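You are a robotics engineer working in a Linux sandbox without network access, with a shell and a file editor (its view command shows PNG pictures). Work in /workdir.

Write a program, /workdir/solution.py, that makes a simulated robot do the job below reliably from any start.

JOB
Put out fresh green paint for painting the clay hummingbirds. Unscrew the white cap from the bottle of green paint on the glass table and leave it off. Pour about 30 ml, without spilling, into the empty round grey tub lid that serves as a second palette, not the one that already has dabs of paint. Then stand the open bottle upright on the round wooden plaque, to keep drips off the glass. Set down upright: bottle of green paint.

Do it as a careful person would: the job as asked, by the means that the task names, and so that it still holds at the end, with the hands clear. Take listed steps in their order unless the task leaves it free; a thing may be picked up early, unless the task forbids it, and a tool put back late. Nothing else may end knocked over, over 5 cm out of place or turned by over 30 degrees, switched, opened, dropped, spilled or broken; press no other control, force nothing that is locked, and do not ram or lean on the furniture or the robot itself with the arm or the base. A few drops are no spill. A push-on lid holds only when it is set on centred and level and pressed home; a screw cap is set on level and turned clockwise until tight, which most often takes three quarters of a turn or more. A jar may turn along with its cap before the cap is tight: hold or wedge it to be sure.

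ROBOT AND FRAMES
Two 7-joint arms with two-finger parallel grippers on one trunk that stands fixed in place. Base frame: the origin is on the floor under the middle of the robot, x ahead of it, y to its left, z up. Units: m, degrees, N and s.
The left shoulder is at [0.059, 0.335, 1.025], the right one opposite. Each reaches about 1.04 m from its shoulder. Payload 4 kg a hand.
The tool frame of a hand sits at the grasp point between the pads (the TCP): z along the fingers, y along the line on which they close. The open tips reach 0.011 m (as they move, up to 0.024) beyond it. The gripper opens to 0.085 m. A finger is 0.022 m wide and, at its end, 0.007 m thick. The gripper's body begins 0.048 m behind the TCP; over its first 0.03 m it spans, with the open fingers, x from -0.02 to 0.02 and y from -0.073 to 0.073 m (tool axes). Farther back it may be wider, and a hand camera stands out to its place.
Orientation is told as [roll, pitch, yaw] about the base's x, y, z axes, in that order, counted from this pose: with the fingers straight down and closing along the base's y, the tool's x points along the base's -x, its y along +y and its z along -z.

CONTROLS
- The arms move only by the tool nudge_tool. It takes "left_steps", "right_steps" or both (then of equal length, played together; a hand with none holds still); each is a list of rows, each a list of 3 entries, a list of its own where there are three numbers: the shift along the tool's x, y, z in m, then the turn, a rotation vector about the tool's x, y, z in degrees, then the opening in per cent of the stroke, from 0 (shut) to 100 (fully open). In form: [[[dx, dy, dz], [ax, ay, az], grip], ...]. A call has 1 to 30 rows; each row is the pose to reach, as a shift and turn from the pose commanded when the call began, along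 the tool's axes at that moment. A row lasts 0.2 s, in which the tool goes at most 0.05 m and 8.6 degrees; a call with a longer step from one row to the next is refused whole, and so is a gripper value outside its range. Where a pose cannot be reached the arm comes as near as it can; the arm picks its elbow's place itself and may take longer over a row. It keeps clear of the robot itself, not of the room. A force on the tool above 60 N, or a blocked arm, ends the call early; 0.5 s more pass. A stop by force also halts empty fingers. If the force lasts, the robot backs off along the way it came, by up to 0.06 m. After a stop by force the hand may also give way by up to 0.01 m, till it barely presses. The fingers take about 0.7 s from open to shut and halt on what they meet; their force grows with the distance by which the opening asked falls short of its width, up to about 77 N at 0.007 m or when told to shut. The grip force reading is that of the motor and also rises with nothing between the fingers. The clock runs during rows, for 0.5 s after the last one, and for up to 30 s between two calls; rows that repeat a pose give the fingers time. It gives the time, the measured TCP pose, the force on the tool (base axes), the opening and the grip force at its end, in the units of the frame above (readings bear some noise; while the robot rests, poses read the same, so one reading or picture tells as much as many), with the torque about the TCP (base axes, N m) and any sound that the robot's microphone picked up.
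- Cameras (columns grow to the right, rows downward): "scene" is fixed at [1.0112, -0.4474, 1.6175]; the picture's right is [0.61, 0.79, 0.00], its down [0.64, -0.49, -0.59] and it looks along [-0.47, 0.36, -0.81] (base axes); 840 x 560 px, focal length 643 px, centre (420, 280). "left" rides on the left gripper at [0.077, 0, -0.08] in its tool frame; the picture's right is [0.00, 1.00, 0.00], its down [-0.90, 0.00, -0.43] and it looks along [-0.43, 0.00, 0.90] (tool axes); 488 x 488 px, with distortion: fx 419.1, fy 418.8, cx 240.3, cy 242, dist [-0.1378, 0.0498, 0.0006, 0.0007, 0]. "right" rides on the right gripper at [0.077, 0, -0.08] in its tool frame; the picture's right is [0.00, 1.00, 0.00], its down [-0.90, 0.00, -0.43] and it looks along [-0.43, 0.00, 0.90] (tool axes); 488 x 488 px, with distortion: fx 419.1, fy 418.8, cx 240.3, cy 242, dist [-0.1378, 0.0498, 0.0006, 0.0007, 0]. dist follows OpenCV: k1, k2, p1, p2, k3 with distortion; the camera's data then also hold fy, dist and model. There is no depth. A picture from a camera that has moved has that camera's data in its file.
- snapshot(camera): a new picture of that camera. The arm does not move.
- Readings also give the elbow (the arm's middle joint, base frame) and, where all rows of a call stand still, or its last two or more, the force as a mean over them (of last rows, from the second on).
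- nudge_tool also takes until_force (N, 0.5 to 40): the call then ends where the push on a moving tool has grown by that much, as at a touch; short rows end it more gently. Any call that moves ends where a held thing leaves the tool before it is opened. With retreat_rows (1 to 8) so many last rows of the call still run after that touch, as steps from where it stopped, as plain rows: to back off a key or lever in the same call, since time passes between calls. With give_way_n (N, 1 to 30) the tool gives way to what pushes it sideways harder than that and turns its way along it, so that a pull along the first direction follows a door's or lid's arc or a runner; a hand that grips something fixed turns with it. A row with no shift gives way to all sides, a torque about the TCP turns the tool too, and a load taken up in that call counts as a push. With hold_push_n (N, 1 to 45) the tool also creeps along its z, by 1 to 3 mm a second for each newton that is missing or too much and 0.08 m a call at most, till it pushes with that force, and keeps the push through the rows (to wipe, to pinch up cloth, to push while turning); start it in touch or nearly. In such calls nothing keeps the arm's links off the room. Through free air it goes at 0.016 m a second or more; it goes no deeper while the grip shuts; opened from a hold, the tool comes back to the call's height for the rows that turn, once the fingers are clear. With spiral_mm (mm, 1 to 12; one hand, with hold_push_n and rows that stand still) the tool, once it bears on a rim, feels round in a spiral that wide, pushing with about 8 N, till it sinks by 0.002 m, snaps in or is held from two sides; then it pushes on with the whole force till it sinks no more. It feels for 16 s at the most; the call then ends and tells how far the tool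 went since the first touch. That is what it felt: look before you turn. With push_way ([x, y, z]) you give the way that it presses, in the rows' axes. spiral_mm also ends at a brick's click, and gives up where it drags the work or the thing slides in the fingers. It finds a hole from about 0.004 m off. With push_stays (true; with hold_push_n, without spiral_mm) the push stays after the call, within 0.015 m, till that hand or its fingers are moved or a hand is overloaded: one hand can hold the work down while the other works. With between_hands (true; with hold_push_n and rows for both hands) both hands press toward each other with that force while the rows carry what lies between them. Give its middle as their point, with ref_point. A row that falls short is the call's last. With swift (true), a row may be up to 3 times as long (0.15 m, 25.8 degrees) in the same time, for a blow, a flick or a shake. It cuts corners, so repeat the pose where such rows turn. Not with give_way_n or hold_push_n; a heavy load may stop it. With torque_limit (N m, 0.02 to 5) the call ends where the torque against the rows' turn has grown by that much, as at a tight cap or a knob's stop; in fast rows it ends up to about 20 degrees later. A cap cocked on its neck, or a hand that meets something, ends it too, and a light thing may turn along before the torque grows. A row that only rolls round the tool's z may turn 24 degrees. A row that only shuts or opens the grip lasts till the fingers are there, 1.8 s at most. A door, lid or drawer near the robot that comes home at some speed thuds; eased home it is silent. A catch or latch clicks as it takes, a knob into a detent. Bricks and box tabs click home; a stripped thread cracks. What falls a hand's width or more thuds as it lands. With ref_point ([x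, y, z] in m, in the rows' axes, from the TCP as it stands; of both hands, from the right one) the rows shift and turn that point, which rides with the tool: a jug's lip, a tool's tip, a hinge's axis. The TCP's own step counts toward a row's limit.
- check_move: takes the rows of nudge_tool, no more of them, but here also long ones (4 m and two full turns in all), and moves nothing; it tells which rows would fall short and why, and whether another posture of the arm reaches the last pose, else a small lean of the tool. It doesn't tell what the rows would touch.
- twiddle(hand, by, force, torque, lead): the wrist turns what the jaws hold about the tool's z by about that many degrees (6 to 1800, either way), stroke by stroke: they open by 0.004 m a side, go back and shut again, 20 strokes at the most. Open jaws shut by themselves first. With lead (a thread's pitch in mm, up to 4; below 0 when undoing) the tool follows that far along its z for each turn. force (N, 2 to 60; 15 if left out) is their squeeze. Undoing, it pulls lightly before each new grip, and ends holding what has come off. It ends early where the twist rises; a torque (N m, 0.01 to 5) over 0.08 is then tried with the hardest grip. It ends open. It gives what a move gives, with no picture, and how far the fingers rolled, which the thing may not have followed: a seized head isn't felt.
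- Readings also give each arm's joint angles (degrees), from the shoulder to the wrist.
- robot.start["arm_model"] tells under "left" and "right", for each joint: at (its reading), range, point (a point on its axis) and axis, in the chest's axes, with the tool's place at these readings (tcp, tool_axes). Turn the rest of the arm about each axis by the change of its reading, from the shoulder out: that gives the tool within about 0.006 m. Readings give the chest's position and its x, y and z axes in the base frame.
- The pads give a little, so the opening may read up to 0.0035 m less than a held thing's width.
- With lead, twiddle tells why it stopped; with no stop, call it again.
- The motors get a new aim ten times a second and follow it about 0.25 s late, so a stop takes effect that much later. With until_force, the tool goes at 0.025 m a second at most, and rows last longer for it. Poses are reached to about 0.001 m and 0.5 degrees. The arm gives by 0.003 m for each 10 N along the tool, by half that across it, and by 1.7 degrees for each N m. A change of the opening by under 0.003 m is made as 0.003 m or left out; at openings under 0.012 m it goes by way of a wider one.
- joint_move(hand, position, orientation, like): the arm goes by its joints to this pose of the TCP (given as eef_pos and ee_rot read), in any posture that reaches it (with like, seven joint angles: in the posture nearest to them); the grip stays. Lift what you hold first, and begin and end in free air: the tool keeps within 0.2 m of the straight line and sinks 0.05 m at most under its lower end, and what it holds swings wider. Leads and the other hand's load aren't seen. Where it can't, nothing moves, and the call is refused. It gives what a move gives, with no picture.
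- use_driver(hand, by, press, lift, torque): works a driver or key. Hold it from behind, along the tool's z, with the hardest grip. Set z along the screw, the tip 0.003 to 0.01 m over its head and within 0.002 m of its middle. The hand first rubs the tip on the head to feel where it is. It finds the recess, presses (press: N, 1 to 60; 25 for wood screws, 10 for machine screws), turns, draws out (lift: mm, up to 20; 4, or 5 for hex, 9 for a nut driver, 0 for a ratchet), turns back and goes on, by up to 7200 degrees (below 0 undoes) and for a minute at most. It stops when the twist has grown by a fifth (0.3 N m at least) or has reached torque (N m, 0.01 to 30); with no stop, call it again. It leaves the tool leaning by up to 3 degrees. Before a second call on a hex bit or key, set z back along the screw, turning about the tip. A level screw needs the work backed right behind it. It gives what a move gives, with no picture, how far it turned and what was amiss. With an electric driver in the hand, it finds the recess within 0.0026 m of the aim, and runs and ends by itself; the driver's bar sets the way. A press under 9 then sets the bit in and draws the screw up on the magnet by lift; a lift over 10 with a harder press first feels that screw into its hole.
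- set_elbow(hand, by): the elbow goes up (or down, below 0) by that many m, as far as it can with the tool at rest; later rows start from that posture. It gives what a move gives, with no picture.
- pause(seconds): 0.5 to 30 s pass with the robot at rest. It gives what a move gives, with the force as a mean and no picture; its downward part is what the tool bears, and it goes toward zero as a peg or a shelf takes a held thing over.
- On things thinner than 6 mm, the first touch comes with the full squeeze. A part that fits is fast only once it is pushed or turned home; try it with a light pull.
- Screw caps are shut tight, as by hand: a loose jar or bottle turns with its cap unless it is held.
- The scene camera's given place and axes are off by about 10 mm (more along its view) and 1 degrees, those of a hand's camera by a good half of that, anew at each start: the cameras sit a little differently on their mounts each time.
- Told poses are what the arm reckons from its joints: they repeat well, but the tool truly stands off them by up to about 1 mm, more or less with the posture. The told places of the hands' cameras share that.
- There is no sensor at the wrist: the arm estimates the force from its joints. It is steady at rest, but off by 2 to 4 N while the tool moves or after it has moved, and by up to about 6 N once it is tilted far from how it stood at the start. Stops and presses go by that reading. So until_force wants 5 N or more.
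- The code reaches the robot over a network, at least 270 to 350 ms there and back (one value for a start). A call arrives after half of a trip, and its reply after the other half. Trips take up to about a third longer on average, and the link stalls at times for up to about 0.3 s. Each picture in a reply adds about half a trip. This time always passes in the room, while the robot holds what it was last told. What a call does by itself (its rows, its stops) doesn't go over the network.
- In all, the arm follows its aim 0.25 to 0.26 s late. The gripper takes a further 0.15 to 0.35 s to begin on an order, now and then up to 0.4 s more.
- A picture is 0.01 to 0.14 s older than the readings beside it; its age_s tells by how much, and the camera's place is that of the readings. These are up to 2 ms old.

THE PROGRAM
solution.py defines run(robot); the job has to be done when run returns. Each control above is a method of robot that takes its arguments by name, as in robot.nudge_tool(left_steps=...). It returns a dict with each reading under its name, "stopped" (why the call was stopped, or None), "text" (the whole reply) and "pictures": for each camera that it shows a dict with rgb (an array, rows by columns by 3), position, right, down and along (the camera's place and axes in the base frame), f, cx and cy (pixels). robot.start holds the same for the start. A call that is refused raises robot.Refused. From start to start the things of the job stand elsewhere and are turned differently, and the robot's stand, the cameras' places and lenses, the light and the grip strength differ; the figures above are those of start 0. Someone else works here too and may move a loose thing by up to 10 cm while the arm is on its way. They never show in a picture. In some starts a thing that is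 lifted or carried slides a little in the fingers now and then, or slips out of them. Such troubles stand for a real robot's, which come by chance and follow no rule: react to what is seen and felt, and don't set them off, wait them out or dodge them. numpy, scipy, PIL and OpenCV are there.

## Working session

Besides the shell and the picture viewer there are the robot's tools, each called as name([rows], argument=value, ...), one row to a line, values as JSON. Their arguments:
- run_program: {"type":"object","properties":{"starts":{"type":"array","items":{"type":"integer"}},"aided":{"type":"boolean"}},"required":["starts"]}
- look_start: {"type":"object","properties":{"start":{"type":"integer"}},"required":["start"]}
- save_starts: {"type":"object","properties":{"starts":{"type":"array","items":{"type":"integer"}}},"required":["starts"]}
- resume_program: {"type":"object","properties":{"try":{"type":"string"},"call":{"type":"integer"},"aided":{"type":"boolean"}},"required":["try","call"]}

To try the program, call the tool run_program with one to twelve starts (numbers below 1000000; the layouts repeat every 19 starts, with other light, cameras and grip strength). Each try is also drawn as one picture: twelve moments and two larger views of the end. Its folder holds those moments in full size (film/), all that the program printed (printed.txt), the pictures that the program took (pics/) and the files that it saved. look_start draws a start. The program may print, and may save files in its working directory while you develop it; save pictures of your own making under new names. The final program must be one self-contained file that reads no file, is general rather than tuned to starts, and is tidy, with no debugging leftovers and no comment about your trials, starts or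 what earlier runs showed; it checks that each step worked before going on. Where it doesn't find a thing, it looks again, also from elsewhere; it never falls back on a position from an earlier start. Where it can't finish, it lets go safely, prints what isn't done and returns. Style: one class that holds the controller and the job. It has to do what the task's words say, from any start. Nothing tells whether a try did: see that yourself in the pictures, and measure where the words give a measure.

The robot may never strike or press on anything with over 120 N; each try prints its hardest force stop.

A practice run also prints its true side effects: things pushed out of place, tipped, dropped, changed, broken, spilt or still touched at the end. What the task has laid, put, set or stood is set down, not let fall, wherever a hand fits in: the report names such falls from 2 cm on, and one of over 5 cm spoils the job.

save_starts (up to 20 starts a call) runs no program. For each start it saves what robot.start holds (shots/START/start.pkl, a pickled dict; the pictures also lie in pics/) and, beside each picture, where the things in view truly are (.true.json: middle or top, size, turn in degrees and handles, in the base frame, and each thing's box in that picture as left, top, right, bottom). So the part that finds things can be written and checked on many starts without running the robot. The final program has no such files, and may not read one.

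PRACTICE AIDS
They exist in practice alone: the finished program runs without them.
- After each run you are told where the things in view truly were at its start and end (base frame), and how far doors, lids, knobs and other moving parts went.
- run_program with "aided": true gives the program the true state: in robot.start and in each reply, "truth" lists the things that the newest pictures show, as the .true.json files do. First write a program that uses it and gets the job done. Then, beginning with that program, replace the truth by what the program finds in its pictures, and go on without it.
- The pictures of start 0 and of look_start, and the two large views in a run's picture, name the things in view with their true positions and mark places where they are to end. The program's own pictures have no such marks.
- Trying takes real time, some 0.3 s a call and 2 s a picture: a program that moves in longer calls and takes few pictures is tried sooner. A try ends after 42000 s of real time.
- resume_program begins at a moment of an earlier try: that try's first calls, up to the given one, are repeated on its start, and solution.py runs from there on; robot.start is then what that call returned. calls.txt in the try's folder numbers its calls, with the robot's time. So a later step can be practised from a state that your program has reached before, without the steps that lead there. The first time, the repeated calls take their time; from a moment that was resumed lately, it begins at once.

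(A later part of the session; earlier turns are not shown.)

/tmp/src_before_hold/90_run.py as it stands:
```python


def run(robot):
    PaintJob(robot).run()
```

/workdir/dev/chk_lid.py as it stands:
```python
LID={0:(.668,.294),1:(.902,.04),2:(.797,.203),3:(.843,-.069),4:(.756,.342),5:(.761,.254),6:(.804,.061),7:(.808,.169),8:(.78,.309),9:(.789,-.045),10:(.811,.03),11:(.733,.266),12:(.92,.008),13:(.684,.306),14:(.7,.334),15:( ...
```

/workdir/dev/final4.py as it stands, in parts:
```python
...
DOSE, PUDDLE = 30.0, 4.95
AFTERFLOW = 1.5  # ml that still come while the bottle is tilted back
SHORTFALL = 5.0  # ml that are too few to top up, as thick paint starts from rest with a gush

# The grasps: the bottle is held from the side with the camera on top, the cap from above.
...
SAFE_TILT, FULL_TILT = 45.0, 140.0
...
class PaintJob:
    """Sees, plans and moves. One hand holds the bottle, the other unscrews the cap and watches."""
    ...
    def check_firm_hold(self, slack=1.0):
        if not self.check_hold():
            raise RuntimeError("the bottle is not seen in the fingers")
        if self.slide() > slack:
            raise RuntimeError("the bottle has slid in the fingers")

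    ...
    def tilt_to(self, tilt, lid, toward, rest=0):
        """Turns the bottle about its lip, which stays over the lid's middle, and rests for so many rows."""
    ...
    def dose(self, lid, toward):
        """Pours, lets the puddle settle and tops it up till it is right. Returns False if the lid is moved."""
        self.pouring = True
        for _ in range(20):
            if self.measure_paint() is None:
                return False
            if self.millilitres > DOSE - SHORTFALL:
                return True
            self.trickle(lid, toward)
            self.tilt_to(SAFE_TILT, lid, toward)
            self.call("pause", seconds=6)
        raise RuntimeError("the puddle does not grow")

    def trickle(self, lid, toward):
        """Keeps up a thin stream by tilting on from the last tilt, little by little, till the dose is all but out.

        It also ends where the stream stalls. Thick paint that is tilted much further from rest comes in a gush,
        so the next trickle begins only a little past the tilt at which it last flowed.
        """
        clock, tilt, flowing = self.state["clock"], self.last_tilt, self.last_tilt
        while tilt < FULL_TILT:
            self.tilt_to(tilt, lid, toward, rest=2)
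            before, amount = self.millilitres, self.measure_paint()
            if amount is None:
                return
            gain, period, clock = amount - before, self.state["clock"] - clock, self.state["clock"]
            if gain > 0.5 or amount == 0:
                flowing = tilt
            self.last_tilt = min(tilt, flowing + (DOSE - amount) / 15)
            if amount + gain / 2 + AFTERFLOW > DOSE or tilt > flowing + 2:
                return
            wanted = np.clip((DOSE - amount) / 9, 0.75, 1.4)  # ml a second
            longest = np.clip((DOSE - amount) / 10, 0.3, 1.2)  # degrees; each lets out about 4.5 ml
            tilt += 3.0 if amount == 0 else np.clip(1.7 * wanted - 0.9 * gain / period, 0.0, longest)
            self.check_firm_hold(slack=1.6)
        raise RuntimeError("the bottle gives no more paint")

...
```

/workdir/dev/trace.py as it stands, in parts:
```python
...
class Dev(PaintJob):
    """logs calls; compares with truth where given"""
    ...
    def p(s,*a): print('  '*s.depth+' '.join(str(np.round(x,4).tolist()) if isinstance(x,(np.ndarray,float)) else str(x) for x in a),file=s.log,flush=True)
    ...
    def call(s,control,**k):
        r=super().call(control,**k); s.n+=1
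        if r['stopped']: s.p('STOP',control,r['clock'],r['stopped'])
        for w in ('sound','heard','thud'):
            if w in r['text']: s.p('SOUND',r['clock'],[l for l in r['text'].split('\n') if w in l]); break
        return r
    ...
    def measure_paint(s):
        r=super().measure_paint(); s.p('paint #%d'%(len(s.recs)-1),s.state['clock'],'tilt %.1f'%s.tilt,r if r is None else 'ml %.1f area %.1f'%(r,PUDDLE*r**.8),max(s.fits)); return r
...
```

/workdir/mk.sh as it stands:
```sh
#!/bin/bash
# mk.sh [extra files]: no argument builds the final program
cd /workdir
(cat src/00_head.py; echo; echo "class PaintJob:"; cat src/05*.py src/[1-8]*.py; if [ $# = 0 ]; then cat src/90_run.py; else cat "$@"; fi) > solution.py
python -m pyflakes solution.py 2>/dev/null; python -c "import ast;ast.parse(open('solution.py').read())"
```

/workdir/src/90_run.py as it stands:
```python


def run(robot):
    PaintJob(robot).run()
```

```bash
cd /workdir/dev; cat pours.py; echo ------; cat seq.py; echo ------; cat stall.py; echo -----; cat trace.py; echo ----; cat lib.py | head -60
```

```text
import sys,re,glob
for pat in sys.argv[1:]:
  for d in sorted(glob.glob(f'/workdir/runs/{pat}*')):
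    o=[];last=None
    for l in open(d+'/log.txt'):
        if 'FORCED' in l: o.append('|REST|')
        m=re.search(r'paint #\d+ ([\d.]+) tilt ([\d.]+) (?:ml ([\d.]+))?',l)
        if m and m.group(3):
            t=float(m.group(1))
            if float(m.group(3))>0: o.append('%s:%s'%(round(float(m.group(2)),1),m.group(3)))
    print(d.split('/')[-1],' '.join(o))
------
from v import *
import sys
from chk_lid import LID
run=sys.argv[1]; n=int(run.split('start')[1]); j=job(run); j.pouring=True; j.capped=False
fs=sorted(glob.glob(f'/workdir/runs/{run}/pics/*_left.png')); calls=open(f'/workdir/runs/{run}/calls.txt').read().split('\n')
ims=[];L=[]
for f in fs[5:]:
    v=j.view_of('left',load(f)); j.start_belief(); j.assume('lid',np.array([*LID[n%19],TABLE]),.0005)
    ft,s=j.fit_standing(v,'lid',j.places['lid'])
    if s<.6: continue
    j.note(v,'lid',ft); a=j.puddle_area(v)
    if a>0: ims.append(v['rgb'].clip(0,255).astype(np.uint8)[60:400,70:410]); L.append('%s %.1f'%(f[-12:-9],(a/PUDDLE)**1.25)); print(L[-1])
sheet(ims,6,270,out='/workdir/dev/b.jpg',labels=L)
------

# practice only: lets the stream run dry once, part way through the dose
_mp=Dev.measure_paint
def _stalling(s):
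    r=_mp(s)
    if r and r>3.5 and s.tilt>60 and not getattr(s,'stalled',False):
        s.stalled=True; s.p('FORCED REST'); s.call('pause',seconds=15); r=_mp(s)
    return r
Dev.measure_paint=_stalling
-----


import pickle, traceback
class Dev(PaintJob):
    """logs calls; compares with truth where given"""
    def __init__(s,robot):
        super().__init__(robot); s.log=open('log.txt','w'); s.T={}; s.depth=0; s.recs=[]; s.upd(robot.start); s.n=0
    def p(s,*a): print('  '*s.depth+' '.join(str(np.round(x,4).tolist()) if isinstance(x,(np.ndarray,float)) else str(x) for x in a),file=s.log,flush=True)
    def upd(s,r):
        for t in r.get('truth') or []:
            n={'bottle of green paint':'bottle','spare tub lid':'lid','round wooden plaque':'plaque'}.get(t['name'])
            if n: s.T[n]=t
    def call(s,control,**k):
        r=super().call(control,**k); s.n+=1
        if r['stopped']: s.p('STOP',control,r['clock'],r['stopped'])
        for w in ('sound','heard','thud'):
            if w in r['text']: s.p('SOUND',r['clock'],[l for l in r['text'].split('\n') if w in l]); break
        return r
    def look(s,camera):
        r=s.robot.snapshot(camera=camera); s.upd(r); s.n+=1; p=dict(r['pictures'][camera]); v=s.view_of(camera,p); p['png']=cv2.imencode('.png',p.pop('rgb'))[1]
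        import sys; tag=sys._getframe(1).f_code.co_name
        s.recs.append(dict(tag=tag,cam=camera,pic=p,T=dict(s.T),belief=s.belief.copy(),places=s.places,capped=s.capped,tilt=s.tilt,in_hand=s.in_hand,state={k:v for k,v in s.state.items() if k.startswith(('left','right','clock'))}))
        v['n']=len(s.recs)-1; return v
    def fit_standing(s,view,thing,foot,*a):
        f,sup=super().fit_standing(view,thing,foot,*a); s.fits.append((round(float(sup*s.likeness(view,thing,f[None])[0]),2),round(sup,2))); return f,sup
    def search(s,view,thing):
        s.fits=[]; return super().search(view,thing)
    def sight(s,view,thing):
        old=s.places.get(thing); r=super().sight(view,thing); new=s.places.get(thing)
        e=((new-s.T[thing]['centre'])[:2]*1e3).round(1) if r and thing in s.T else ''
        s.p('sight #%d'%view['n'],view['camera'],thing,r,new,'moved %.1f'%(apart(old,new)*1e3) if old is not None else '','err',e,sorted(s.fits)[::-1][:2]); return r
    def check_hold(s):
        s.sup=[]; h=s.holder
        try: return super().check_hold()
        finally:
            f,a=s.in_hand; f0,a0=s.nominal_in_hand(); bf,ba=s.bottle_pose(); b=s.T.get('bottle')
            s.p('hold #%d'%(len(s.recs)-1),s.state['clock'],'op',s.state[h+'_opening'],'slid',((f-f0+GRASP_HEIGHT*(a-a0)[:,2])*1e3).round(1),'lean',turn_between(a0,a).round(1),s.sup,
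               *(('err',((bf+.0615*ba[:,2]-b['centre'])*1e3).round(1),'tilt',round(np.degrees(np.arccos(ba[2,2])),1),b['tilt']) if b else ()))
    def support(s,*a):
        r=super().support(*a); getattr(s,'sup',[]).append(round(r,2)); return r
    def colours_agree(s,*a):
        r=super().colours_agree(*a); s.sup[-1]=round(float(s.sup[-1]*r),2); return r
    def lower_to_touch(s,hand,expected):
        r=super().lower_to_touch(hand,expected); s.p('touch',hand,r,s.state[hand+'_ft_force']); return r
    def measure_paint(s):
        r=super().measure_paint(); s.p('paint #%d'%(len(s.recs)-1),s.state['clock'],'tilt %.1f'%s.tilt,r if r is None else 'ml %.1f area %.1f'%(r,PUDDLE*r**.8),max(s.fits)); return r
def _wrap(name):
    def f(s,*a,**k):
        s.p('>',name,s.state['clock'],'call',s.n,*[x for x in a if isinstance(x,(str,float,np.ndarray)) and np.size(x)<4]); s.depth+=1
        try: return getattr(PaintJob,name)(s,*a,**k)
        except Exception as e: s.p('EXC',repr(e)[:200]); raise
        finally: s.depth-=1
    setattr(Dev,name,f)
for _n in 'survey uncap pour stand_on_plaque let_go find approach close_on_bottle carry set_down put_bottle_down release reach_for_cap unscrew put_cap_down dose'.split(): _wrap(_n)
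def run(robot):
    d=Dev(robot)
    try: d.run()
    except Exception as e: d.p(traceback.format_exc()); print('CRASH',repr(e)[:200])
    d.p('end',d.state['clock'],'front',d.front,d.places)
    pickle.dump(d.recs,open('recs.pkl','wb'))
----
import pickle,cv2,numpy as np,json
from scipy.spatial.transform import Rotation as Rot
R0=np.diag([-1.,1,-1])
def rot(e): return Rot.from_euler('xyz',e,degrees=True).as_matrix()@R0
def start(i): return pickle.load(open(f'/workdir/shots/{i}/start.pkl','rb'))
def truth(i): return {x['name']:x for x in json.load(open(f'/workdir/shots/{i}/pics/000_scene.true.json'))['things'][::-1]}
def proj(p,X):
    X=np.asarray(X,float); M=np.array([p['right'],p['down'],p['along']])
    c=(X-np.array(p['position']))@M.T
    x,y=c[...,0]/c[...,2],c[...,1]/c[...,2]
    if 'dist' in p:
        k1,k2,p1,p2,k3=p['dist'];r=x*x+y*y;g=1+k1*r+k2*r*r+k3*r**3
        x,y=x*g+2*p1*x*y+p2*(r+2*x*x),y*g+p1*(r+2*y*y)+2*p2*x*y
    return np.stack([p['f']*x+p['cx'],p.get('fy',p['f'])*y+p['cy']],-1)
def load(f):
    p=json.load(open(f[:-4]+'.json')); p={k:(np.array(v) if isinstance(v,list) else v) for k,v in p.items()}
    p['rgb']=cv2.imread(f)[:,:,::-1].copy(); return p
def rect(p,c,z,half=.08,res=.0005):
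    g=np.arange(-half,half,res); X,Y=np.meshgrid(c[0]+g,c[1]+g,indexing='ij')
    u=proj(p,np.stack([X,Y,np.full_like(X,z)],-1)).astype(np.float32)
    return cv2.remap(p['rgb'],u[...,0],u[...,1],cv2.INTER_LINEAR)
def recs(d):
    R=pickle.load(open(f'/workdir/runs/{d}/recs.pkl','rb'))
    for r in R: r['pic']['rgb']=cv2.imdecode(r['pic'].pop('png'),1)
    return R
def sheet(ims,cols,H=300,out='/workdir/dev/a.jpg',labels=None):
    ims=[np.ascontiguousarray(cv2.resize(i,(i.shape[1]*H//i.shape[0],H),interpolation=cv2.INTER_AREA if i.shape[0]>H else cv2.INTER_CUBIC)[:,:,::-1]) for i in ims]
    for i,l in zip(ims,labels or []): cv2.putText(i,str(l),(3,13),0,.45,(0,255,255),1)
    rows=[np.hstack(ims[i:i+cols]) for i in range(0,len(ims),cols)]; W=max(r.shape[1] for r in rows)
    cv2.imwrite(out,np.vstack([np.pad(r,((0,0),(0,W-r.shape[1]),(0,0))) for r in rows]))
```

```bash
cd /workdir/dev; python seq.py 036_start128 | tr '\n' ' '; echo; for s in 124 125 126 127 129 130 131 132 133 134 135; do echo -n "$s pauses: "; grep -c pause ../runs/036_start$s/calls.txt; done
```

```text
110 0.3 114 2.5 117 2.5 120 2.5 123 6.0 126 9.4 130 13.9 133 19.1 136 23.4 139 26.3 143 26.3 146 26.2 149 26.2 152 26.1 155 26.1 159 26.0 163 25.2 
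124 pauses: 1
125 pauses: 2
126 pauses: 1
127 pauses: 2
129 pauses: 1
130 pauses: 1
131 pauses: 1
132 pauses: 2
133 pauses: 3
134 pauses: 1
135 pauses: 1
```

View /workdir/dev/b.jpg

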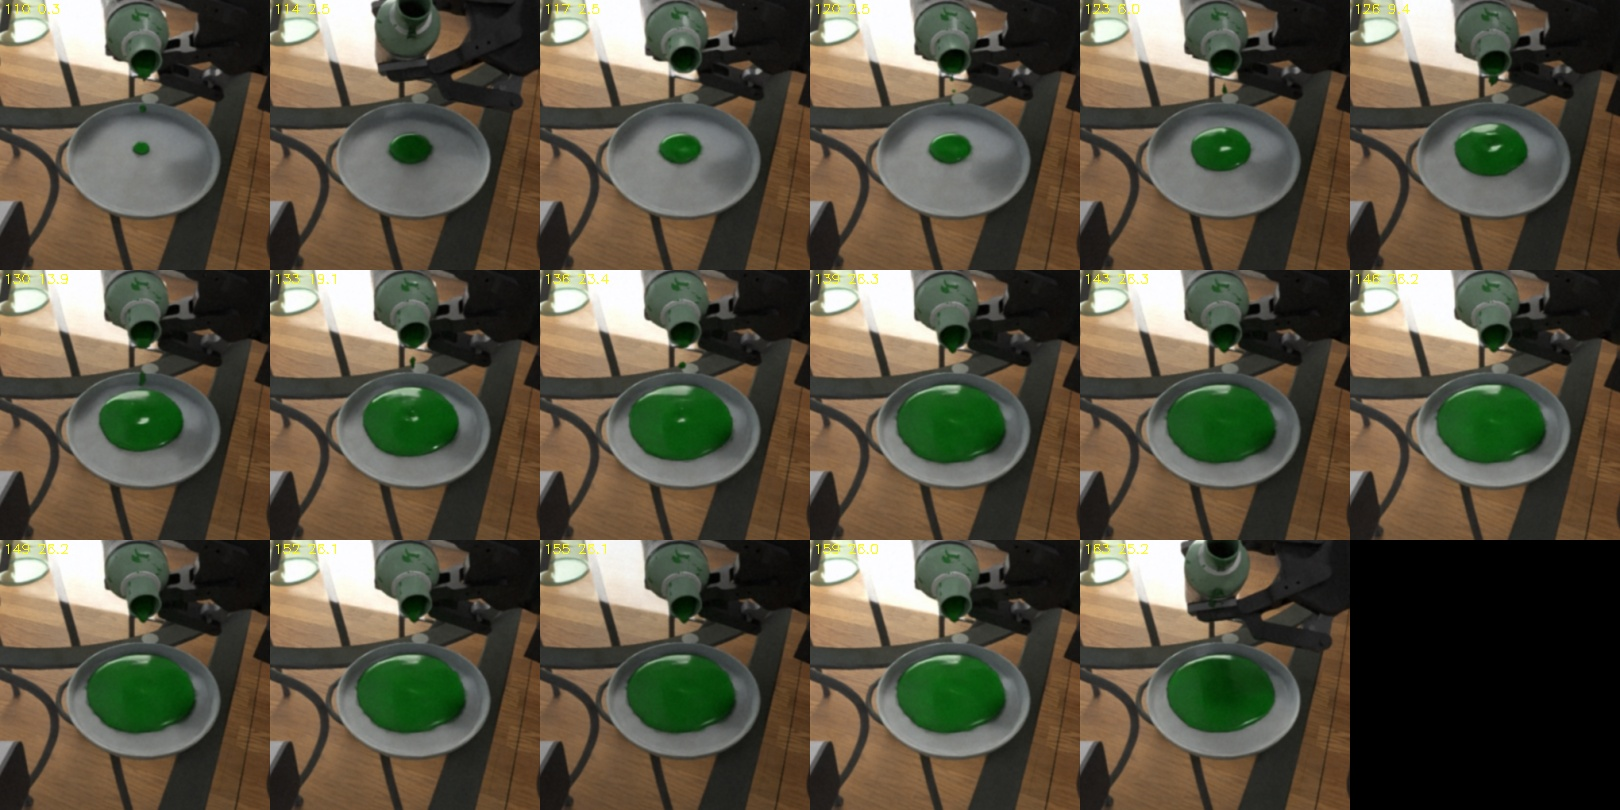

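```bash
cd /workdir; cat > dev/dips.py <<'EOF'

# practice only: a part dose, then short dips with a growing tilt
class _Over(BaseException): pass
def _dose(s,lid,toward):
    global DOSE
    DOSE=14.0
    PaintJob.dose(s,lid,toward)
    s.p('DIPS from',s.last_tilt,s.millilitres)
    out=['from %.1f:%.1f'%(s.last_tilt,s.millilitres)]
    tilt=s.last_tilt
    for i in range(22):
        before=s.millilitres
        s.tilt_to(tilt,lid,toward,rest=2); s.tilt_to(SAFE_TILT,lid,toward); s.call('pause',seconds=6)
        s.measure_paint(); out.append('%.1f:%+.1f'%(tilt,s.millilitres-before))
        tilt+=0.6
        if s.millilitres>36: break
    print(' '.join(out),'total %.1f'%s.millilitres)
    s.tilt_to(0.0,lid,toward)
    raise _Over()
Dev.dose=_dose
_run=run
def run(robot):
    try: _run(robot)
    except _Over: pass
EOF
./mk.sh dev/trace.py dev/dips.py
```

```text
(no output)
```

run_program(starts=[128,120,133,126], aided=true)

```text
start 128: the program ran to its end; ended at 441 s after 161 calls; force stops 0; side effects: paint green is still touched; picture: runs/037_start128/film.png
truly, at the start (base frame, m): bottle of green paint middle [0.744, -0.102, 0.801], turned -167.0 degrees; spare tub lid middle [0.7, 0.334, 0.745], turned -51.0 degrees; round wooden plaque middle [0.794, -0.383, 0.746], turned 4.0 degrees; bottle cap middle [0.744, -0.102, 0.857], turned -167.0 degrees
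truly, at the end (base frame, m): bottle of green paint middle [0.696, 0.318, 0.823], turned -135.0 degrees; spare tub lid middle [0.7, 0.334, 0.745], turned -51.0 degrees; round wooden plaque middle [0.794, -0.383, 0.746], turned 4.0 degrees; bottle cap middle [0.661, 0.45, 0.749], turned 172.0 degrees; pot lid middle [0.925, 0.33, 0.787], turned -90.0 degrees; pot of red paint middle [0.925, 0.33, 0.765], turned -90.0 degrees; pot lid middle [0.922, 0.425, 0.787], turned -90.0 degrees; pot of white paint middle [0.922, 0.425, 0.765], turned -90.0 degrees; wooden stirring stick middle [0.918, 0.189, 0.814], turned 8.0 degrees; brush jar middle [0.93, 0.18, 0.797], turned 0.0 degrees; pot lid middle [1.015, 0.32, 0.787], turned -90.0 degrees; pot of purple paint middle [1.015, 0.32, 0.765], turned -90.0 degrees; sponge middle [1.04, 0.48, 0.756]; painting rag middle [0.996, 0.645, 0.742], its own corners [[0.909, 0.535, 0.741], [0.996, 0.658, 0.744], [1.086, 0.734, 0.742], [0.904, 0.724, 0.742]], 80% lying open; bare clay hummingbird middle [1.023, 0.08, 0.764], turned -160.0 degrees; water jar middle [1.115, 0.225, 0.787], turned 0.0 degrees
from 92.2:14.7 92.2:-0.6 92.8:+0.0 93.4:+2.1 94.0:+1.3 94.6:+2.0 95.2:+3.6 95.8:+4.0 96.4:-0.0 97.0:+2.1 97.6:+0.8 98.2:+1.1 98.8:+2.2 99.4:+2.2 100.0:+1.5 total 37.0

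start 120: the program ran to its end; ended at 461 s after 162 calls; force stops 0; side effects: paint green is still touched; picture: runs/037_start120/film.png
truly, at the start (base frame, m): bottle of green paint middle [0.805, -0.06, 0.801], turned -81.0 degrees; spare tub lid middle [0.804, 0.061, 0.745], turned -9.0 degrees; round wooden plaque middle [0.767, -0.296, 0.746], turned -8.0 degrees; bottle cap middle [0.805, -0.06, 0.857], turned -81.0 degrees
truly, at the end (base frame, m): bottle of green paint middle [0.792, 0.049, 0.82], turned -95.0 degrees; spare tub lid middle [0.804, 0.061, 0.745], turned -9.0 degrees; round wooden plaque middle [0.767, -0.296, 0.746], turned -8.0 degrees; bottle cap middle [0.703, 0.319, 0.749], turned -123.0 degrees; wooden stirring stick middle [0.968, 0.239, 0.814], turned 8.0 degrees; brush jar middle [0.98, 0.23, 0.797], turned 0.0 degrees; bottle of orange paint middle [0.958, -0.18, 0.801], turned -100.0 degrees; bottle cap middle [0.958, -0.18, 0.857], turned -100.0 degrees; bare clay hummingbird middle [1.073, 0.13, 0.764], turned -160.0 degrees; pot lid middle [0.975, 0.38, 0.787], turned -90.0 degrees; pot of red paint middle [0.975, 0.38, 0.765], turned -90.0 degrees; bottle of yellow paint middle [0.955, -0.245, 0.801], turned -80.0 degrees; bottle cap middle [0.955, -0.245, 0.857], turned -80.0 degrees; bottle of blue paint middle [1.012, -0.235, 0.801], turned -70.0 degrees; bottle cap middle [1.012, -0.235, 0.857], turned -70.0 degrees; pot lid middle [1.065, 0.37, 0.787], turned -90.0 degrees
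truly, parts that move: turntable plate turns from 0 (shut) to 360 (open) degrees: -0 at the start, -0 to -0 on the way, -0 at the end
from 94.0:15.1 94.0:-0.3 94.6:+0.8 95.2:+3.8 95.8:+0.3 96.4:+1.2 97.0:+2.8 97.6:+3.9 98.2:+0.9 98.8:+1.7 99.4:+1.3 100.0:+1.2 100.6:+0.8 101.2:+0.1 101.8:+2.2 102.4:+1.2 total 37.1

start 133: the program ran to its end; ended at 422 s after 155 calls; force stops 0; side effects: paint green is still touched; picture: runs/037_start133/film.png
truly, at the start (base frame, m): bottle of green paint middle [0.643, 0.093, 0.801], turned -91.0 degrees; spare tub lid middle [0.668, 0.294, 0.745], turned -1.0 degrees; round wooden plaque middle [0.696, -0.409, 0.746], turned 95.0 degrees; bottle cap middle [0.643, 0.093, 0.857], turned -91.0 degrees
truly, at the end (base frame, m): bottle of green paint middle [0.658, 0.279, 0.821], turned -80.0 degrees; spare tub lid middle [0.668, 0.294, 0.745], turned -1.0 degrees; round wooden plaque middle [0.696, -0.409, 0.746], turned 95.0 degrees; bottle cap middle [0.655, 0.42, 0.749], turned -136.0 degrees; pot lid middle [0.925, 0.33, 0.787], turned -90.0 degrees; wooden stirring stick middle [0.918, 0.189, 0.814], turned 8.0 degrees; pot of red paint middle [0.925, 0.33, 0.765], turned -90.0 degrees; brush jar middle [0.93, 0.18, 0.797], turned 0.0 degrees; pot lid middle [0.922, 0.425, 0.787], turned -90.0 degrees; pot of white paint middle [0.922, 0.425, 0.765], turned -90.0 degrees; pot lid middle [1.015, 0.32, 0.787], turned -90.0 degrees; pot of purple paint middle [1.015, 0.32, 0.765], turned -90.0 degrees; bare clay hummingbird middle [1.023, 0.08, 0.764], turned -160.0 degrees; sponge middle [1.04, 0.48, 0.756]; painting rag middle [0.996, 0.645, 0.742], its own corners [[0.909, 0.535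, 0.741], [0.996, 0.658, 0.744], [1.086, 0.734, 0.742], [0.904, 0.724, 0.742]], 80% lying open
from 89.1:14.7 89.1:+1.1 89.7:+3.6 90.3:+0.2 90.9:+0.4 91.5:+1.4 92.1:+1.7 92.7:+1.8 93.3:+2.2 93.9:+1.9 94.5:+1.7 95.1:+2.0 95.7:+1.8 96.3:+1.8 total 36.2

start 126: the program ran to its end; ended at 389 s after 149 calls; force stops 0; side effects: paint green is still touched; picture: runs/037_start126/film.png
truly, at the start (base frame, m): bottle of green paint middle [0.861, -0.253, 0.801], turned 126.0 degrees; spare tub lid middle [0.92, 0.008, 0.745], turned 7.0 degrees; round wooden plaque middle [0.735, -0.126, 0.746], turned -110.0 degrees; bottle cap middle [0.861, -0.253, 0.857], turned 126.0 degrees
truly, at the end (base frame, m): bottle of green paint middle [0.926, -0.001, 0.827], turned 135.0 degrees; spare tub lid middle [0.92, 0.008, 0.745], turned 7.0 degrees; round wooden plaque middle [0.735, -0.126, 0.746], turned -110.0 degrees; wooden stirring stick middle [0.968, 0.189, 0.814], turned 8.0 degrees; brush jar middle [0.98, 0.18, 0.797], turned 0.0 degrees; bare clay hummingbird middle [1.073, 0.08, 0.764], turned -160.0 degrees; pot lid middle [0.975, 0.33, 0.787], turned -90.0 degrees; bottle cap middle [0.958, -0.23, 0.857], turned -100.0 degrees; bottle of orange paint middle [0.958, -0.23, 0.801], turned -100.0 degrees; pot of red paint middle [0.975, 0.33, 0.765], turned -90.0 degrees; plastic cup middle [1.165, -0.061, 0.772], turned -37.0 degrees; round paintbrush middle [1.183, -0.022, 0.757], turned 65.0 degrees; pot lid middle [1.065, 0.32, 0.787], turned -90.0 degrees; round paintbrush middle [1.188, -0.023, 0.752], turned 57.0 degrees; pot of purple paint middle [1.065, 0.32, 0.765], turned -90.0 degrees; wooden paintbrush middle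 [1.192, -0.028, 0.757], turned 57.0 degrees
truly, parts that move: turntable plate turns from 0 (shut) to 360 (open) degrees: -0 at the start, -0 to -0 on the way, -0 at the end; ink pad lid turns from 0 (shut) to 180 (open) degrees: -0 at the start, -0 to -0 on the way, -0 at the end
from 88.2:16.0 88.2:+0.2 88.8:-0.7 89.4:+2.4 90.0:+0.9 90.6:+4.7 91.2:+4.9 91.8:+1.3 92.4:+1.5 93.0:+1.7 93.6:+1.9 94.2:+2.3 total 37.1
```

```bash
cd /workdir; grep -ln "SHORTFALL" src/*.py; python - <<'EOF'
import glob
def sub(old,new):
    hits=[f for f in glob.glob('/workdir/src/*.py') if old in open(f).read()]
    assert len(hits)==1,(old,hits)
    s=open(hits[0]).read(); assert s.count(old)==1
    open(hits[0],'w').write(s.replace(old,new))
sub('''AFTERFLOW = 1.5  # ml that still come while the bottle is tilted back
SHORTFALL = 5.0  # ml that are too few to top up, as thick paint starts from rest with a gush
''','''AFTERFLOW = 2.5  # ml that may still come while the bottle is tilted back
GUSH = 10.0  # ml that may come at once when a stream starts from rest
SHORTFALL = 2.5  # ml that are too few to top up
''')
sub('''        for _ in range(20):
            if self.measure_paint() is None:
                return False
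            if self.millilitres > DOSE - SHORTFALL:
                return True
            self.trickle(lid, toward)
''','''        for _ in range(25):
            if self.measure_paint() is None:
                return False
            if self.millilitres > DOSE - SHORTFALL:
                return True
            if self.millilitres > DOSE - GUSH:
                self.dip(lid, toward)
            else:
                self.trickle(lid, toward)
''')
sub('''    def trickle(self, lid, toward):
''','''    def dip(self, lid, toward):
        """Lets out a few ml by tilting a little past the last tilt, too briefly for a gush."""
        self.check_firm_hold(slack=1.6)
        self.last_tilt = min(self.last_tilt + 0.6, FULL_TILT)
        self.tilt_to(self.last_tilt, lid, toward, rest=2)

    def trickle(self, lid, toward):
''')
sub("so the next trickle begins only a little past the tilt at which it last flowed.","so the pouring is taken up again only a little past the tilt at which it last flowed.")
EOF
cat > dev/stall2.py <<'EOF'

# practice only: lets the stream run dry once, late in the dose
_mp=Dev.measure_paint
def _stalling(s):
    r=_mp(s)
    if r and r>14 and s.tilt>60 and not getattr(s,'stalled',False):
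        s.stalled=True; s.p('FORCED REST'); s.call('pause',seconds=15); r=_mp(s)
    return r
Dev.measure_paint=_stalling
EOF
./mk.sh; diff dev/final4.py solution.py; ./mk.sh dev/trace.py dev/stall2.py
```

```text
src/00_head.py
src/40_job.py
41,42c41,43
< AFTERFLOW = 1.5  # ml that still come while the bottle is tilted back
< SHORTFALL = 5.0  # ml that are too few to top up, as thick paint starts from rest with a gush
---
> AFTERFLOW = 2.5  # ml that may still come while the bottle is tilted back
> GUSH = 10.0  # ml that may come at once when a stream starts from rest
> SHORTFALL = 2.5  # ml that are too few to top up
916c917
<         for _ in range(20):
---
>         for _ in range(25):
921c922,925
<             self.trickle(lid, toward)
---
>             if self.millilitres > DOSE - GUSH:
>                 self.dip(lid, toward)
>             else:
>                 self.trickle(lid, toward)
925a930,935
>     def dip(self, lid, toward):
>         """Lets out a few ml by tilting a little past the last tilt, too briefly for a gush."""
>         self.check_firm_hold(slack=1.6)
>         self.last_tilt = min(self.last_tilt + 0.6, FULL_TILT)
>         self.tilt_to(self.last_tilt, lid, toward, rest=2)
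> 
930c940
<         so the next trickle begins only a little past the tilt at which it last flowed.
---
>         so the pouring is taken up again only a little past the tilt at which it last flowed.
```

run_program(starts=[128,120,133,126,125,130], aided=true)

```text
start 128: the program ran to its end; ended at 307 s after 143 calls; force stops 0; side effects: none; picture: runs/038_start128/film.png
truly, at the start (base frame, m): bottle of green paint middle [0.744, -0.102, 0.801], turned -167.0 degrees; spare tub lid middle [0.7, 0.334, 0.745], turned -51.0 degrees; round wooden plaque middle [0.794, -0.383, 0.746], turned 4.0 degrees; bottle cap middle [0.744, -0.102, 0.857], turned -167.0 degrees
truly, at the end (base frame, m): bottle of green paint middle [0.793, -0.381, 0.813], turned -175.0 degrees; spare tub lid middle [0.7, 0.334, 0.745], turned -51.0 degrees; round wooden plaque middle [0.794, -0.383, 0.746], turned 4.0 degrees; bottle cap middle [0.905, -0.295, 0.857], turned -80.0 degrees; bottle cap middle [0.908, -0.23, 0.857], turned -100.0 degrees; bottle of yellow paint middle [0.905, -0.295, 0.801], turned -80.0 degrees; bottle of orange paint middle [0.908, -0.23, 0.801], turned -100.0 degrees; bottle cap middle [0.962, -0.285, 0.857], turned -70.0 degrees; bottle of blue paint middle [0.962, -0.285, 0.801], turned -70.0 degrees; turntable plate middle [0.97, -0.48, 0.787], turned to -0.0 degrees (shut 0.0, open 360.0); painting turntable middle [0.97, -0.48, 0.76], turned 0.0 degrees; used-up paint tub middle [0.9, -0.605, 0.755], turned 20.0 degrees
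truly, parts that move: turntable plate turns from 0 (shut) to 360 (open) degrees: -0 at the start, -0 to -0 on the way, -0 at the end; ink pad lid turns from 0 (shut) to 180 (open) degrees: -0 at the start, -0 to -0 on the way, -0 at the end
Done. About 30 ml of paint are in the lid.

start 120: the program ran to its end; ended at 421 s after 183 calls; force stops 0; side effects: none; picture: runs/038_start120/film.png
truly, at the start (base frame, m): bottle of green paint middle [0.805, -0.06, 0.801], turned -81.0 degrees; spare tub lid middle [0.804, 0.061, 0.745], turned -9.0 degrees; round wooden plaque middle [0.767, -0.296, 0.746], turned -8.0 degrees; bottle cap middle [0.805, -0.06, 0.857], turned -81.0 degrees
truly, at the end (base frame, m): bottle of green paint middle [0.768, -0.295, 0.813], turned -112.0 degrees; spare tub lid middle [0.804, 0.061, 0.745], turned -9.0 degrees; round wooden plaque middle [0.767, -0.296, 0.746], turned -8.0 degrees; bottle cap middle [0.958, -0.18, 0.857], turned -100.0 degrees; bottle cap middle [0.955, -0.245, 0.857], turned -80.0 degrees; bottle of orange paint middle [0.958, -0.18, 0.801], turned -100.0 degrees; bottle of yellow paint middle [0.955, -0.245, 0.801], turned -80.0 degrees; bottle cap middle [1.012, -0.235, 0.857], turned -70.0 degrees; bottle of blue paint middle [1.012, -0.235, 0.801], turned -70.0 degrees; turntable plate middle [1.02, -0.43, 0.787], turned to -0.0 degrees (shut 0.0, open 360.0); painting turntable middle [1.02, -0.43, 0.76], turned 0.0 degrees; used-up paint tub middle [0.95, -0.555, 0.755], turned 20.0 degrees; wooden stirring stick middle [0.968, 0.239, 0.814], turned 8.0 degrees
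truly, parts that move: turntable plate turns from 0 (shut) to 360 (open) degrees: -0 at the start, -0 to -0 on the way, -0 at the end; ink pad lid turns from 0 (shut) to 180 (open) degrees: -0 at the start, -0 to -0 on the way, -0 at the end
Setback in standing the bottle on the plaque: the bottle has slid in the fingers.
Done. About 30 ml of paint are in the lid.

start 133: the program ran to its end; ended at 345 s after 147 calls; force stops 0; side effects: none; picture: runs/038_start133/film.png
truly, at the start (base frame, m): bottle of green paint middle [0.643, 0.093, 0.801], turned -91.0 degrees; spare tub lid middle [0.668, 0.294, 0.745], turned -1.0 degrees; round wooden plaque middle [0.696, -0.409, 0.746], turned 95.0 degrees; bottle cap middle [0.643, 0.093, 0.857], turned -91.0 degrees
truly, at the end (base frame, m): bottle of green paint middle [0.695, -0.408, 0.813], turned -87.0 degrees; spare tub lid middle [0.668, 0.294, 0.745], turned -1.0 degrees; round wooden plaque middle [0.696, -0.409, 0.746], turned 95.0 degrees; bottle cap middle [0.908, -0.23, 0.857], turned -100.0 degrees; bottle cap middle [0.905, -0.295, 0.857], turned -80.0 degrees; bottle of orange paint middle [0.908, -0.23, 0.801], turned -100.0 degrees; bottle of yellow paint middle [0.905, -0.295, 0.801], turned -80.0 degrees; bottle cap middle [0.962, -0.285, 0.857], turned -70.0 degrees; used-up paint tub middle [0.9, -0.605, 0.755], turned 20.0 degrees; turntable plate middle [0.97, -0.48, 0.787], turned to -0.0 degrees (shut 0.0, open 360.0); bottle of blue paint middle [0.962, -0.285, 0.801], turned -70.0 degrees; painting turntable middle [0.97, -0.48, 0.76], turned 0.0 degrees
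truly, parts that move: turntable plate turns from 0 (shut) to 360 (open) degrees: -0 at the start, -0 to -0 on the way, -0 at the end; ink pad lid turns from 0 (shut) to 180 (open) degrees: -0 at the start, -0 to -0 on the way, -0 at the end
Done. About 28 ml of paint are in the lid.

start 126: the program ran to its end; ended at 339 s after 149 calls; force stops 0; side effects: none; picture: runs/038_start126/film.png
truly, at the start (base frame, m): bottle of green paint middle [0.861, -0.253, 0.801], turned 126.0 degrees; spare tub lid middle [0.92, 0.008, 0.745], turned 7.0 degrees; round wooden plaque middle [0.735, -0.126, 0.746], turned -110.0 degrees; bottle cap middle [0.861, -0.253, 0.857], turned 126.0 degrees
truly, at the end (base frame, m): bottle of green paint middle [0.738, -0.124, 0.813], turned 124.0 degrees; spare tub lid middle [0.92, 0.008, 0.745], turned 7.0 degrees; round wooden plaque middle [0.735, -0.126, 0.746], turned -110.0 degrees; wooden stirring stick middle [0.968, 0.189, 0.814], turned 8.0 degrees; bottle cap middle [0.7, 0.31, 0.749], turned 101.0 degrees; bottle cap middle [0.958, -0.23, 0.857], turned -100.0 degrees; brush jar middle [0.98, 0.18, 0.797], turned 0.0 degrees; bottle cap middle [0.955, -0.295, 0.857], turned -80.0 degrees; bottle of orange paint middle [0.958, -0.23, 0.801], turned -100.0 degrees; bottle of yellow paint middle [0.955, -0.295, 0.801], turned -80.0 degrees; bottle cap middle [1.012, -0.285, 0.857], turned -70.0 degrees; pot lid middle [0.975, 0.33, 0.787], turned -90.0 degrees; bottle of blue paint middle [1.012, -0.285, 0.801], turned -70.0 degrees; pot of red paint middle [0.975, 0.33, 0.765], turned -90.0 degrees; bare clay hummingbird middle [1.073, 0.08, 0.764], turned -160.0 degrees
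truly, parts that move: turntable plate turns from 0 (shut) to 360 (open) degrees: -0 at the start, -0 to -0 on the way, -0 at the end; ink pad lid turns from 0 (shut) to 180 (open) degrees: -0 at the start, -0 to -0 on the way, -0 at the end
Done. About 28 ml of paint are in the lid.

start 125: the program ran to its end; ended at 271 s after 120 calls; force stops 0; side effects: none; picture: runs/038_start125/film.png
truly, at the start (base frame, m): bottle of green paint middle [0.635, 0.04, 0.801], turned -52.0 degrees; spare tub lid middle [0.733, 0.266, 0.745], turned -73.0 degrees; round wooden plaque middle [0.638, -0.334, 0.746], turned 116.0 degrees; bottle cap middle [0.635, 0.04, 0.857], turned -52.0 degrees; wooden stirring stick middle [0.868, 0.189, 0.814], turned 8.0 degrees
truly, at the end (base frame, m): bottle of green paint middle [0.636, -0.332, 0.813], turned -32.0 degrees; spare tub lid middle [0.733, 0.266, 0.745], turned -73.0 degrees; round wooden plaque middle [0.638, -0.334, 0.746], turned 116.0 degrees; bottle cap middle [0.855, -0.295, 0.857], turned -80.0 degrees; bottle of yellow paint middle [0.855, -0.295, 0.801], turned -80.0 degrees; bottle cap middle [0.858, -0.23, 0.857], turned -100.0 degrees; bottle of orange paint middle [0.858, -0.23, 0.801], turned -100.0 degrees; bottle cap middle [0.912, -0.285, 0.857], turned -70.0 degrees; bottle of blue paint middle [0.912, -0.285, 0.801], turned -70.0 degrees; turntable plate middle [0.92, -0.48, 0.787], turned to -0.0 degrees (shut 0.0, open 360.0); used-up paint tub middle [0.85, -0.605, 0.755], turned 20.0 degrees; painting turntable middle [0.92, -0.48, 0.76], turned 0.0 degrees
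truly, parts that move: turntable plate turns from 0 (shut) to 360 (open) degrees: -0 at the start, -0 to -0 on the way, -0 at the end
Done. About 28 ml of paint are in the lid.

start 130: the program ran to its end; ended at 373 s after 158 calls; force stops 0; side effects: none; picture: runs/038_start130/film.png
truly, at the start (base frame, m): bottle of green paint middle [0.814, -0.004, 0.801], turned -150.0 degrees; spare tub lid middle [0.772, 0.219, 0.745], turned 35.0 degrees; round wooden plaque middle [0.69, -0.172, 0.746], turned 49.0 degrees; bottle cap middle [0.814, -0.004, 0.857], turned -150.0 degrees
truly, at the end (base frame, m): bottle of green paint middle [0.688, -0.172, 0.813], turned -175.0 degrees; spare tub lid middle [0.772, 0.219, 0.745], turned 35.0 degrees; round wooden plaque middle [0.69, -0.172, 0.746], turned 49.0 degrees; bottle cap middle [0.905, -0.195, 0.857], turned -80.0 degrees; bottle cap middle [0.908, -0.13, 0.857], turned -100.0 degrees; bottle cap middle [0.653, 0.239, 0.749], turned 172.0 degrees; bottle of yellow paint middle [0.905, -0.195, 0.801], turned -80.0 degrees; bottle of orange paint middle [0.908, -0.13, 0.801], turned -100.0 degrees; bottle cap middle [0.962, -0.185, 0.857], turned -70.0 degrees; bottle of blue paint middle [0.962, -0.185, 0.801], turned -70.0 degrees; wooden stirring stick middle [0.918, 0.289, 0.814], turned 8.0 degrees; brush jar middle [0.93, 0.28, 0.797], turned 0.0 degrees
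truly, parts that move: turntable plate turns from 0 (shut) to 360 (open) degrees: -0 at the start, -0 to -0 on the way, -0 at the end
Done. About 28 ml of paint are in the lid.
```

```bash
cd /workdir; python dev/pours.py 038; echo; grep -h "hold #" runs/038_start130/log.txt | tail -22 | cut -c1-170
```

```text
038_start120 93.0:3.6 94.2:10.4 94.9:16.3 |REST| 94.9:23.7 45.0:23.2 45.0:22.6 45.0:22.6 45.0:24.0 45.0:25.5 45.0:26.8 45.0:29.7
038_start125 93.0:3.0 94.2:11.9 94.2:17.7 |REST| 94.2:27.9 45.0:27.8
038_start126 87.0:0.4 45.0:0.4 86.0:0.4 87.2:4.6 88.3:10.2 89.4:15.0 |REST| 89.4:24.2 45.0:23.9 45.0:23.4 45.0:26.4 45.0:28.2
038_start128 90.0:0.5 45.0:2.7 89.0:2.7 90.2:3.0 91.4:5.9 92.6:9.5 93.8:13.9 94.9:18.3 |REST| 94.9:28.3 45.0:29.8
038_start130 90.0:0.8 91.2:5.0 92.4:9.3 93.5:14.1 |REST| 93.5:23.0 45.0:22.6 45.0:22.1 45.0:22.2 45.0:25.1 45.0:26.1 45.0:27.1 45.0:28.4
038_start133 87.0:0.3 45.0:2.3 86.0:2.2 87.2:2.2 88.4:5.8 89.6:9.6 90.8:14.2 |REST| 90.8:23.7 45.0:24.5 45.0:23.8 45.0:25.5 45.0:24.6 45.0:27.9

    hold #28 174.2 op 0.0416 slid [-2.5, 0.3, -1.9] lean [-0.0, 0.0, 0.0] [0.54] err [1.1, -0.6, 0.3] tilt 66.0 66
    hold #30 177.6 op 0.0416 slid [-2.8, 0.2, -1.7] lean [-0.0, 0.4, 0.0] [0.57] err [1.3, -1.7, 0.2] tilt 68.9 69
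    hold #32 180.9 op 0.0416 slid [-2.3, 0.4, -1.8] lean [-0.0, -0.1, 0.0] [0.52] err [1.1, -1.4, -0.1] tilt 72.1 72
    hold #34 184.0 op 0.0416 slid [-2.0, 0.8, -1.9] lean [-0.0, -0.2, 0.0] [0.54] err [1.1, -0.5, 0.3] tilt 74.6 75
    hold #36 187.2 op 0.0416 slid [-2.1, 0.6, -2.0] lean [-0.0, -0.7, 0.0] [0.57] err [0.9, -1.1, -0.1] tilt 78.3 78
    hold #38 190.4 op 0.0416 slid [-2.2, 0.7, -1.7] lean [-0.0, -0.6, 0.0] [0.57] err [1.2, -0.8, 0.2] tilt 81.1 81
    hold #40 193.7 op 0.0416 slid [-1.9, 0.3, -2.0] lean [-0.0, -1.0, 0.0] [0.6] err [0.9, -0.7, 0.3] tilt 84.0 84
    hold #42 196.9 op 0.0416 slid [-1.8, 0.7, -1.7] lean [-0.0, -1.0, 0.0] [0.62] err [0.8, -0.3, -0.1] tilt 86.8 87
    hold #44 200.0 op 0.0416 slid [-2.5, 0.4, -1.4] lean [-0.0, -0.7, 0.0] [0.61] err [0.9, -0.9, 0.8] tilt 90.1 90
    hold #46 203.2 op 0.0416 slid [-2.4, 0.5, -1.5] lean [-0.0, -0.9, 0.0] [0.57] err [0.3, -0.9, 0.4] tilt 91.2 91
    hold #48 206.3 op 0.0416 slid [-2.1, 0.6, -1.6] lean [-0.0, -1.0, 0.0] [0.57] err [1.0, -1.0, 0.3] tilt 92.4 92
    hold #52 237.3 op 0.0416 slid [-2.4, 0.3, -1.5] lean [-0.0, 0.4, 0.0] [0.6] err [0.9, -0.3, -0.7] tilt 45.4 45
    hold #54 253.4 op 0.0416 slid [-2.4, 0.4, -2.0] lean [-0.0, 0.4, 0.0] [0.6] err [1.1, -0.8, -0.2] tilt 45.1 45
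    hold #56 269.4 op 0.0416 slid [-2.0, 0.3, -1.7] lean [-0.0, 0.2, 0.0] [0.57] err [1.2, -1.1, -0.0] tilt 45.1 45
    hold #58 285.6 op 0.0416 slid [-4.9, 0.2, -6.0] lean [-0.0, -4.1, 0.0] [0.53] err [0.6, 0.0, -0.5] tilt 45.5 45
    hold #60 302.1 op 0.0416 slid [-5.0, 0.3, -9.9] lean [-0.0, -4.6, 0.0] [0.65] err [0.9, -0.8, -0.6] tilt 45.5 45
    hold #62 318.3 op 0.0416 slid [-5.1, 0.2, -10.2] lean [-0.0, -4.6, 0.0] [0.6] err [0.6, -0.4, -0.8] tilt 45.0 45
    hold #64 343.4 op 0.0416 slid [-5.0, -0.9, -10.0] lean [-0.0, -4.3, 0.0] [0.63] err [0.9, 0.9, -1.0] tilt 0.2 0
    hold #65 346.2 op 0.0416 slid [-5.4, -0.9, -10.0] lean [-0.0, -4.5, 0.0] [0.66] err [0.8, 0.3, -0.6] tilt 0.2 0
    hold #66 349.1 op 0.0416 slid [-5.3, -0.2, -10.2] lean [-0.0, -4.4, 0.0] [0.65] err [0.7, 0.5, -0.8] tilt 0.2 0
    hold #67 352.0 op 0.0416 slid [-4.9, -0.5, -9.7] lean [-0.0, -4.7, 0.0] [0.69] err [0.7, -0.0, -0.9] tilt 0.5 0
    hold #69 361.9 op 0.0416 slid [-4.8, -0.1, -10.2] lean [-0.0, -4.5, 0.0] [0.68] err [0.6, 0.4, -0.7] tilt 0.5 1
```

```bash
cd /workdir; sed -i 's/^AFTERFLOW = 2.5 /AFTERFLOW = 2.0 /' src/00_head.py; ./mk.sh; cp solution.py dev/final5.py; awk 'length>120' solution.py | wc -l; grep -n "open(\|pickle\|truth\|class " solution.py; sed -n 38,44p solution.py; sed -n 912,960p solution.py
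```

```text
0
123:class PaintJob:

# The paint is thick and lies in a round puddle: its area in cm2 is PUDDLE * ml ** 0.8.
DOSE, PUDDLE = 30.0, 4.95
AFTERFLOW = 2.0  # ml that may still come while the bottle is tilted back
GUSH = 10.0  # ml that may come at once when a stream starts from rest
SHORTFALL = 2.5  # ml that are too few to top up

        return self.millilitres

    def dose(self, lid, toward):
        """Pours, lets the puddle settle and tops it up till it is right. Returns False if the lid is moved."""
        self.pouring = True
        for _ in range(25):
            if self.measure_paint() is None:
                return False
            if self.millilitres > DOSE - SHORTFALL:
                return True
            if self.millilitres > DOSE - GUSH:
                self.dip(lid, toward)
            else:
                self.trickle(lid, toward)
            self.tilt_to(SAFE_TILT, lid, toward)
            self.call("pause", seconds=6)
        raise RuntimeError("the puddle does not grow")

    def dip(self, lid, toward):
        """Lets out a few ml by tilting a little past the last tilt, too briefly for a gush."""
        self.check_firm_hold(slack=1.6)
        self.last_tilt = min(self.last_tilt + 0.6, FULL_TILT)
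        self.tilt_to(self.last_tilt, lid, toward, rest=2)

    def trickle(self, lid, toward):
        """Keeps up a thin stream by tilting on from the last tilt, little by little, till the dose is all but out.

        It also ends where the stream stalls. Thick paint that is tilted much further from rest comes in a gush,
        so the pouring is taken up again only a little past the tilt at which it last flowed.
        """
        clock, tilt, flowing = self.state["clock"], self.last_tilt, self.last_tilt
        while tilt < FULL_TILT:
            self.tilt_to(tilt, lid, toward, rest=2)
            before, amount = self.millilitres, self.measure_paint()
            if amount is None:
                return
            gain, period, clock = amount - before, self.state["clock"] - clock, self.state["clock"]
            if gain > 0.5 or amount == 0:
                flowing = tilt
            self.last_tilt = min(tilt, flowing + (DOSE - amount) / 15)
            if amount + gain / 2 + AFTERFLOW > DOSE or tilt > flowing + 2:
                return
            wanted = np.clip((DOSE - amount) / 9, 0.75, 1.4)  # ml a second
            longest = np.clip((DOSE - amount) / 10, 0.3, 1.2)  # degrees; each lets out about 4.5 ml
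            tilt += 3.0 if amount == 0 else np.clip(1.7 * wanted - 0.9 * gain / period, 0.0, longest)
            self.check_firm_hold(slack=1.6)
        raise RuntimeError("the bottle gives no more paint")

    def stand_on_plaque(self):
```

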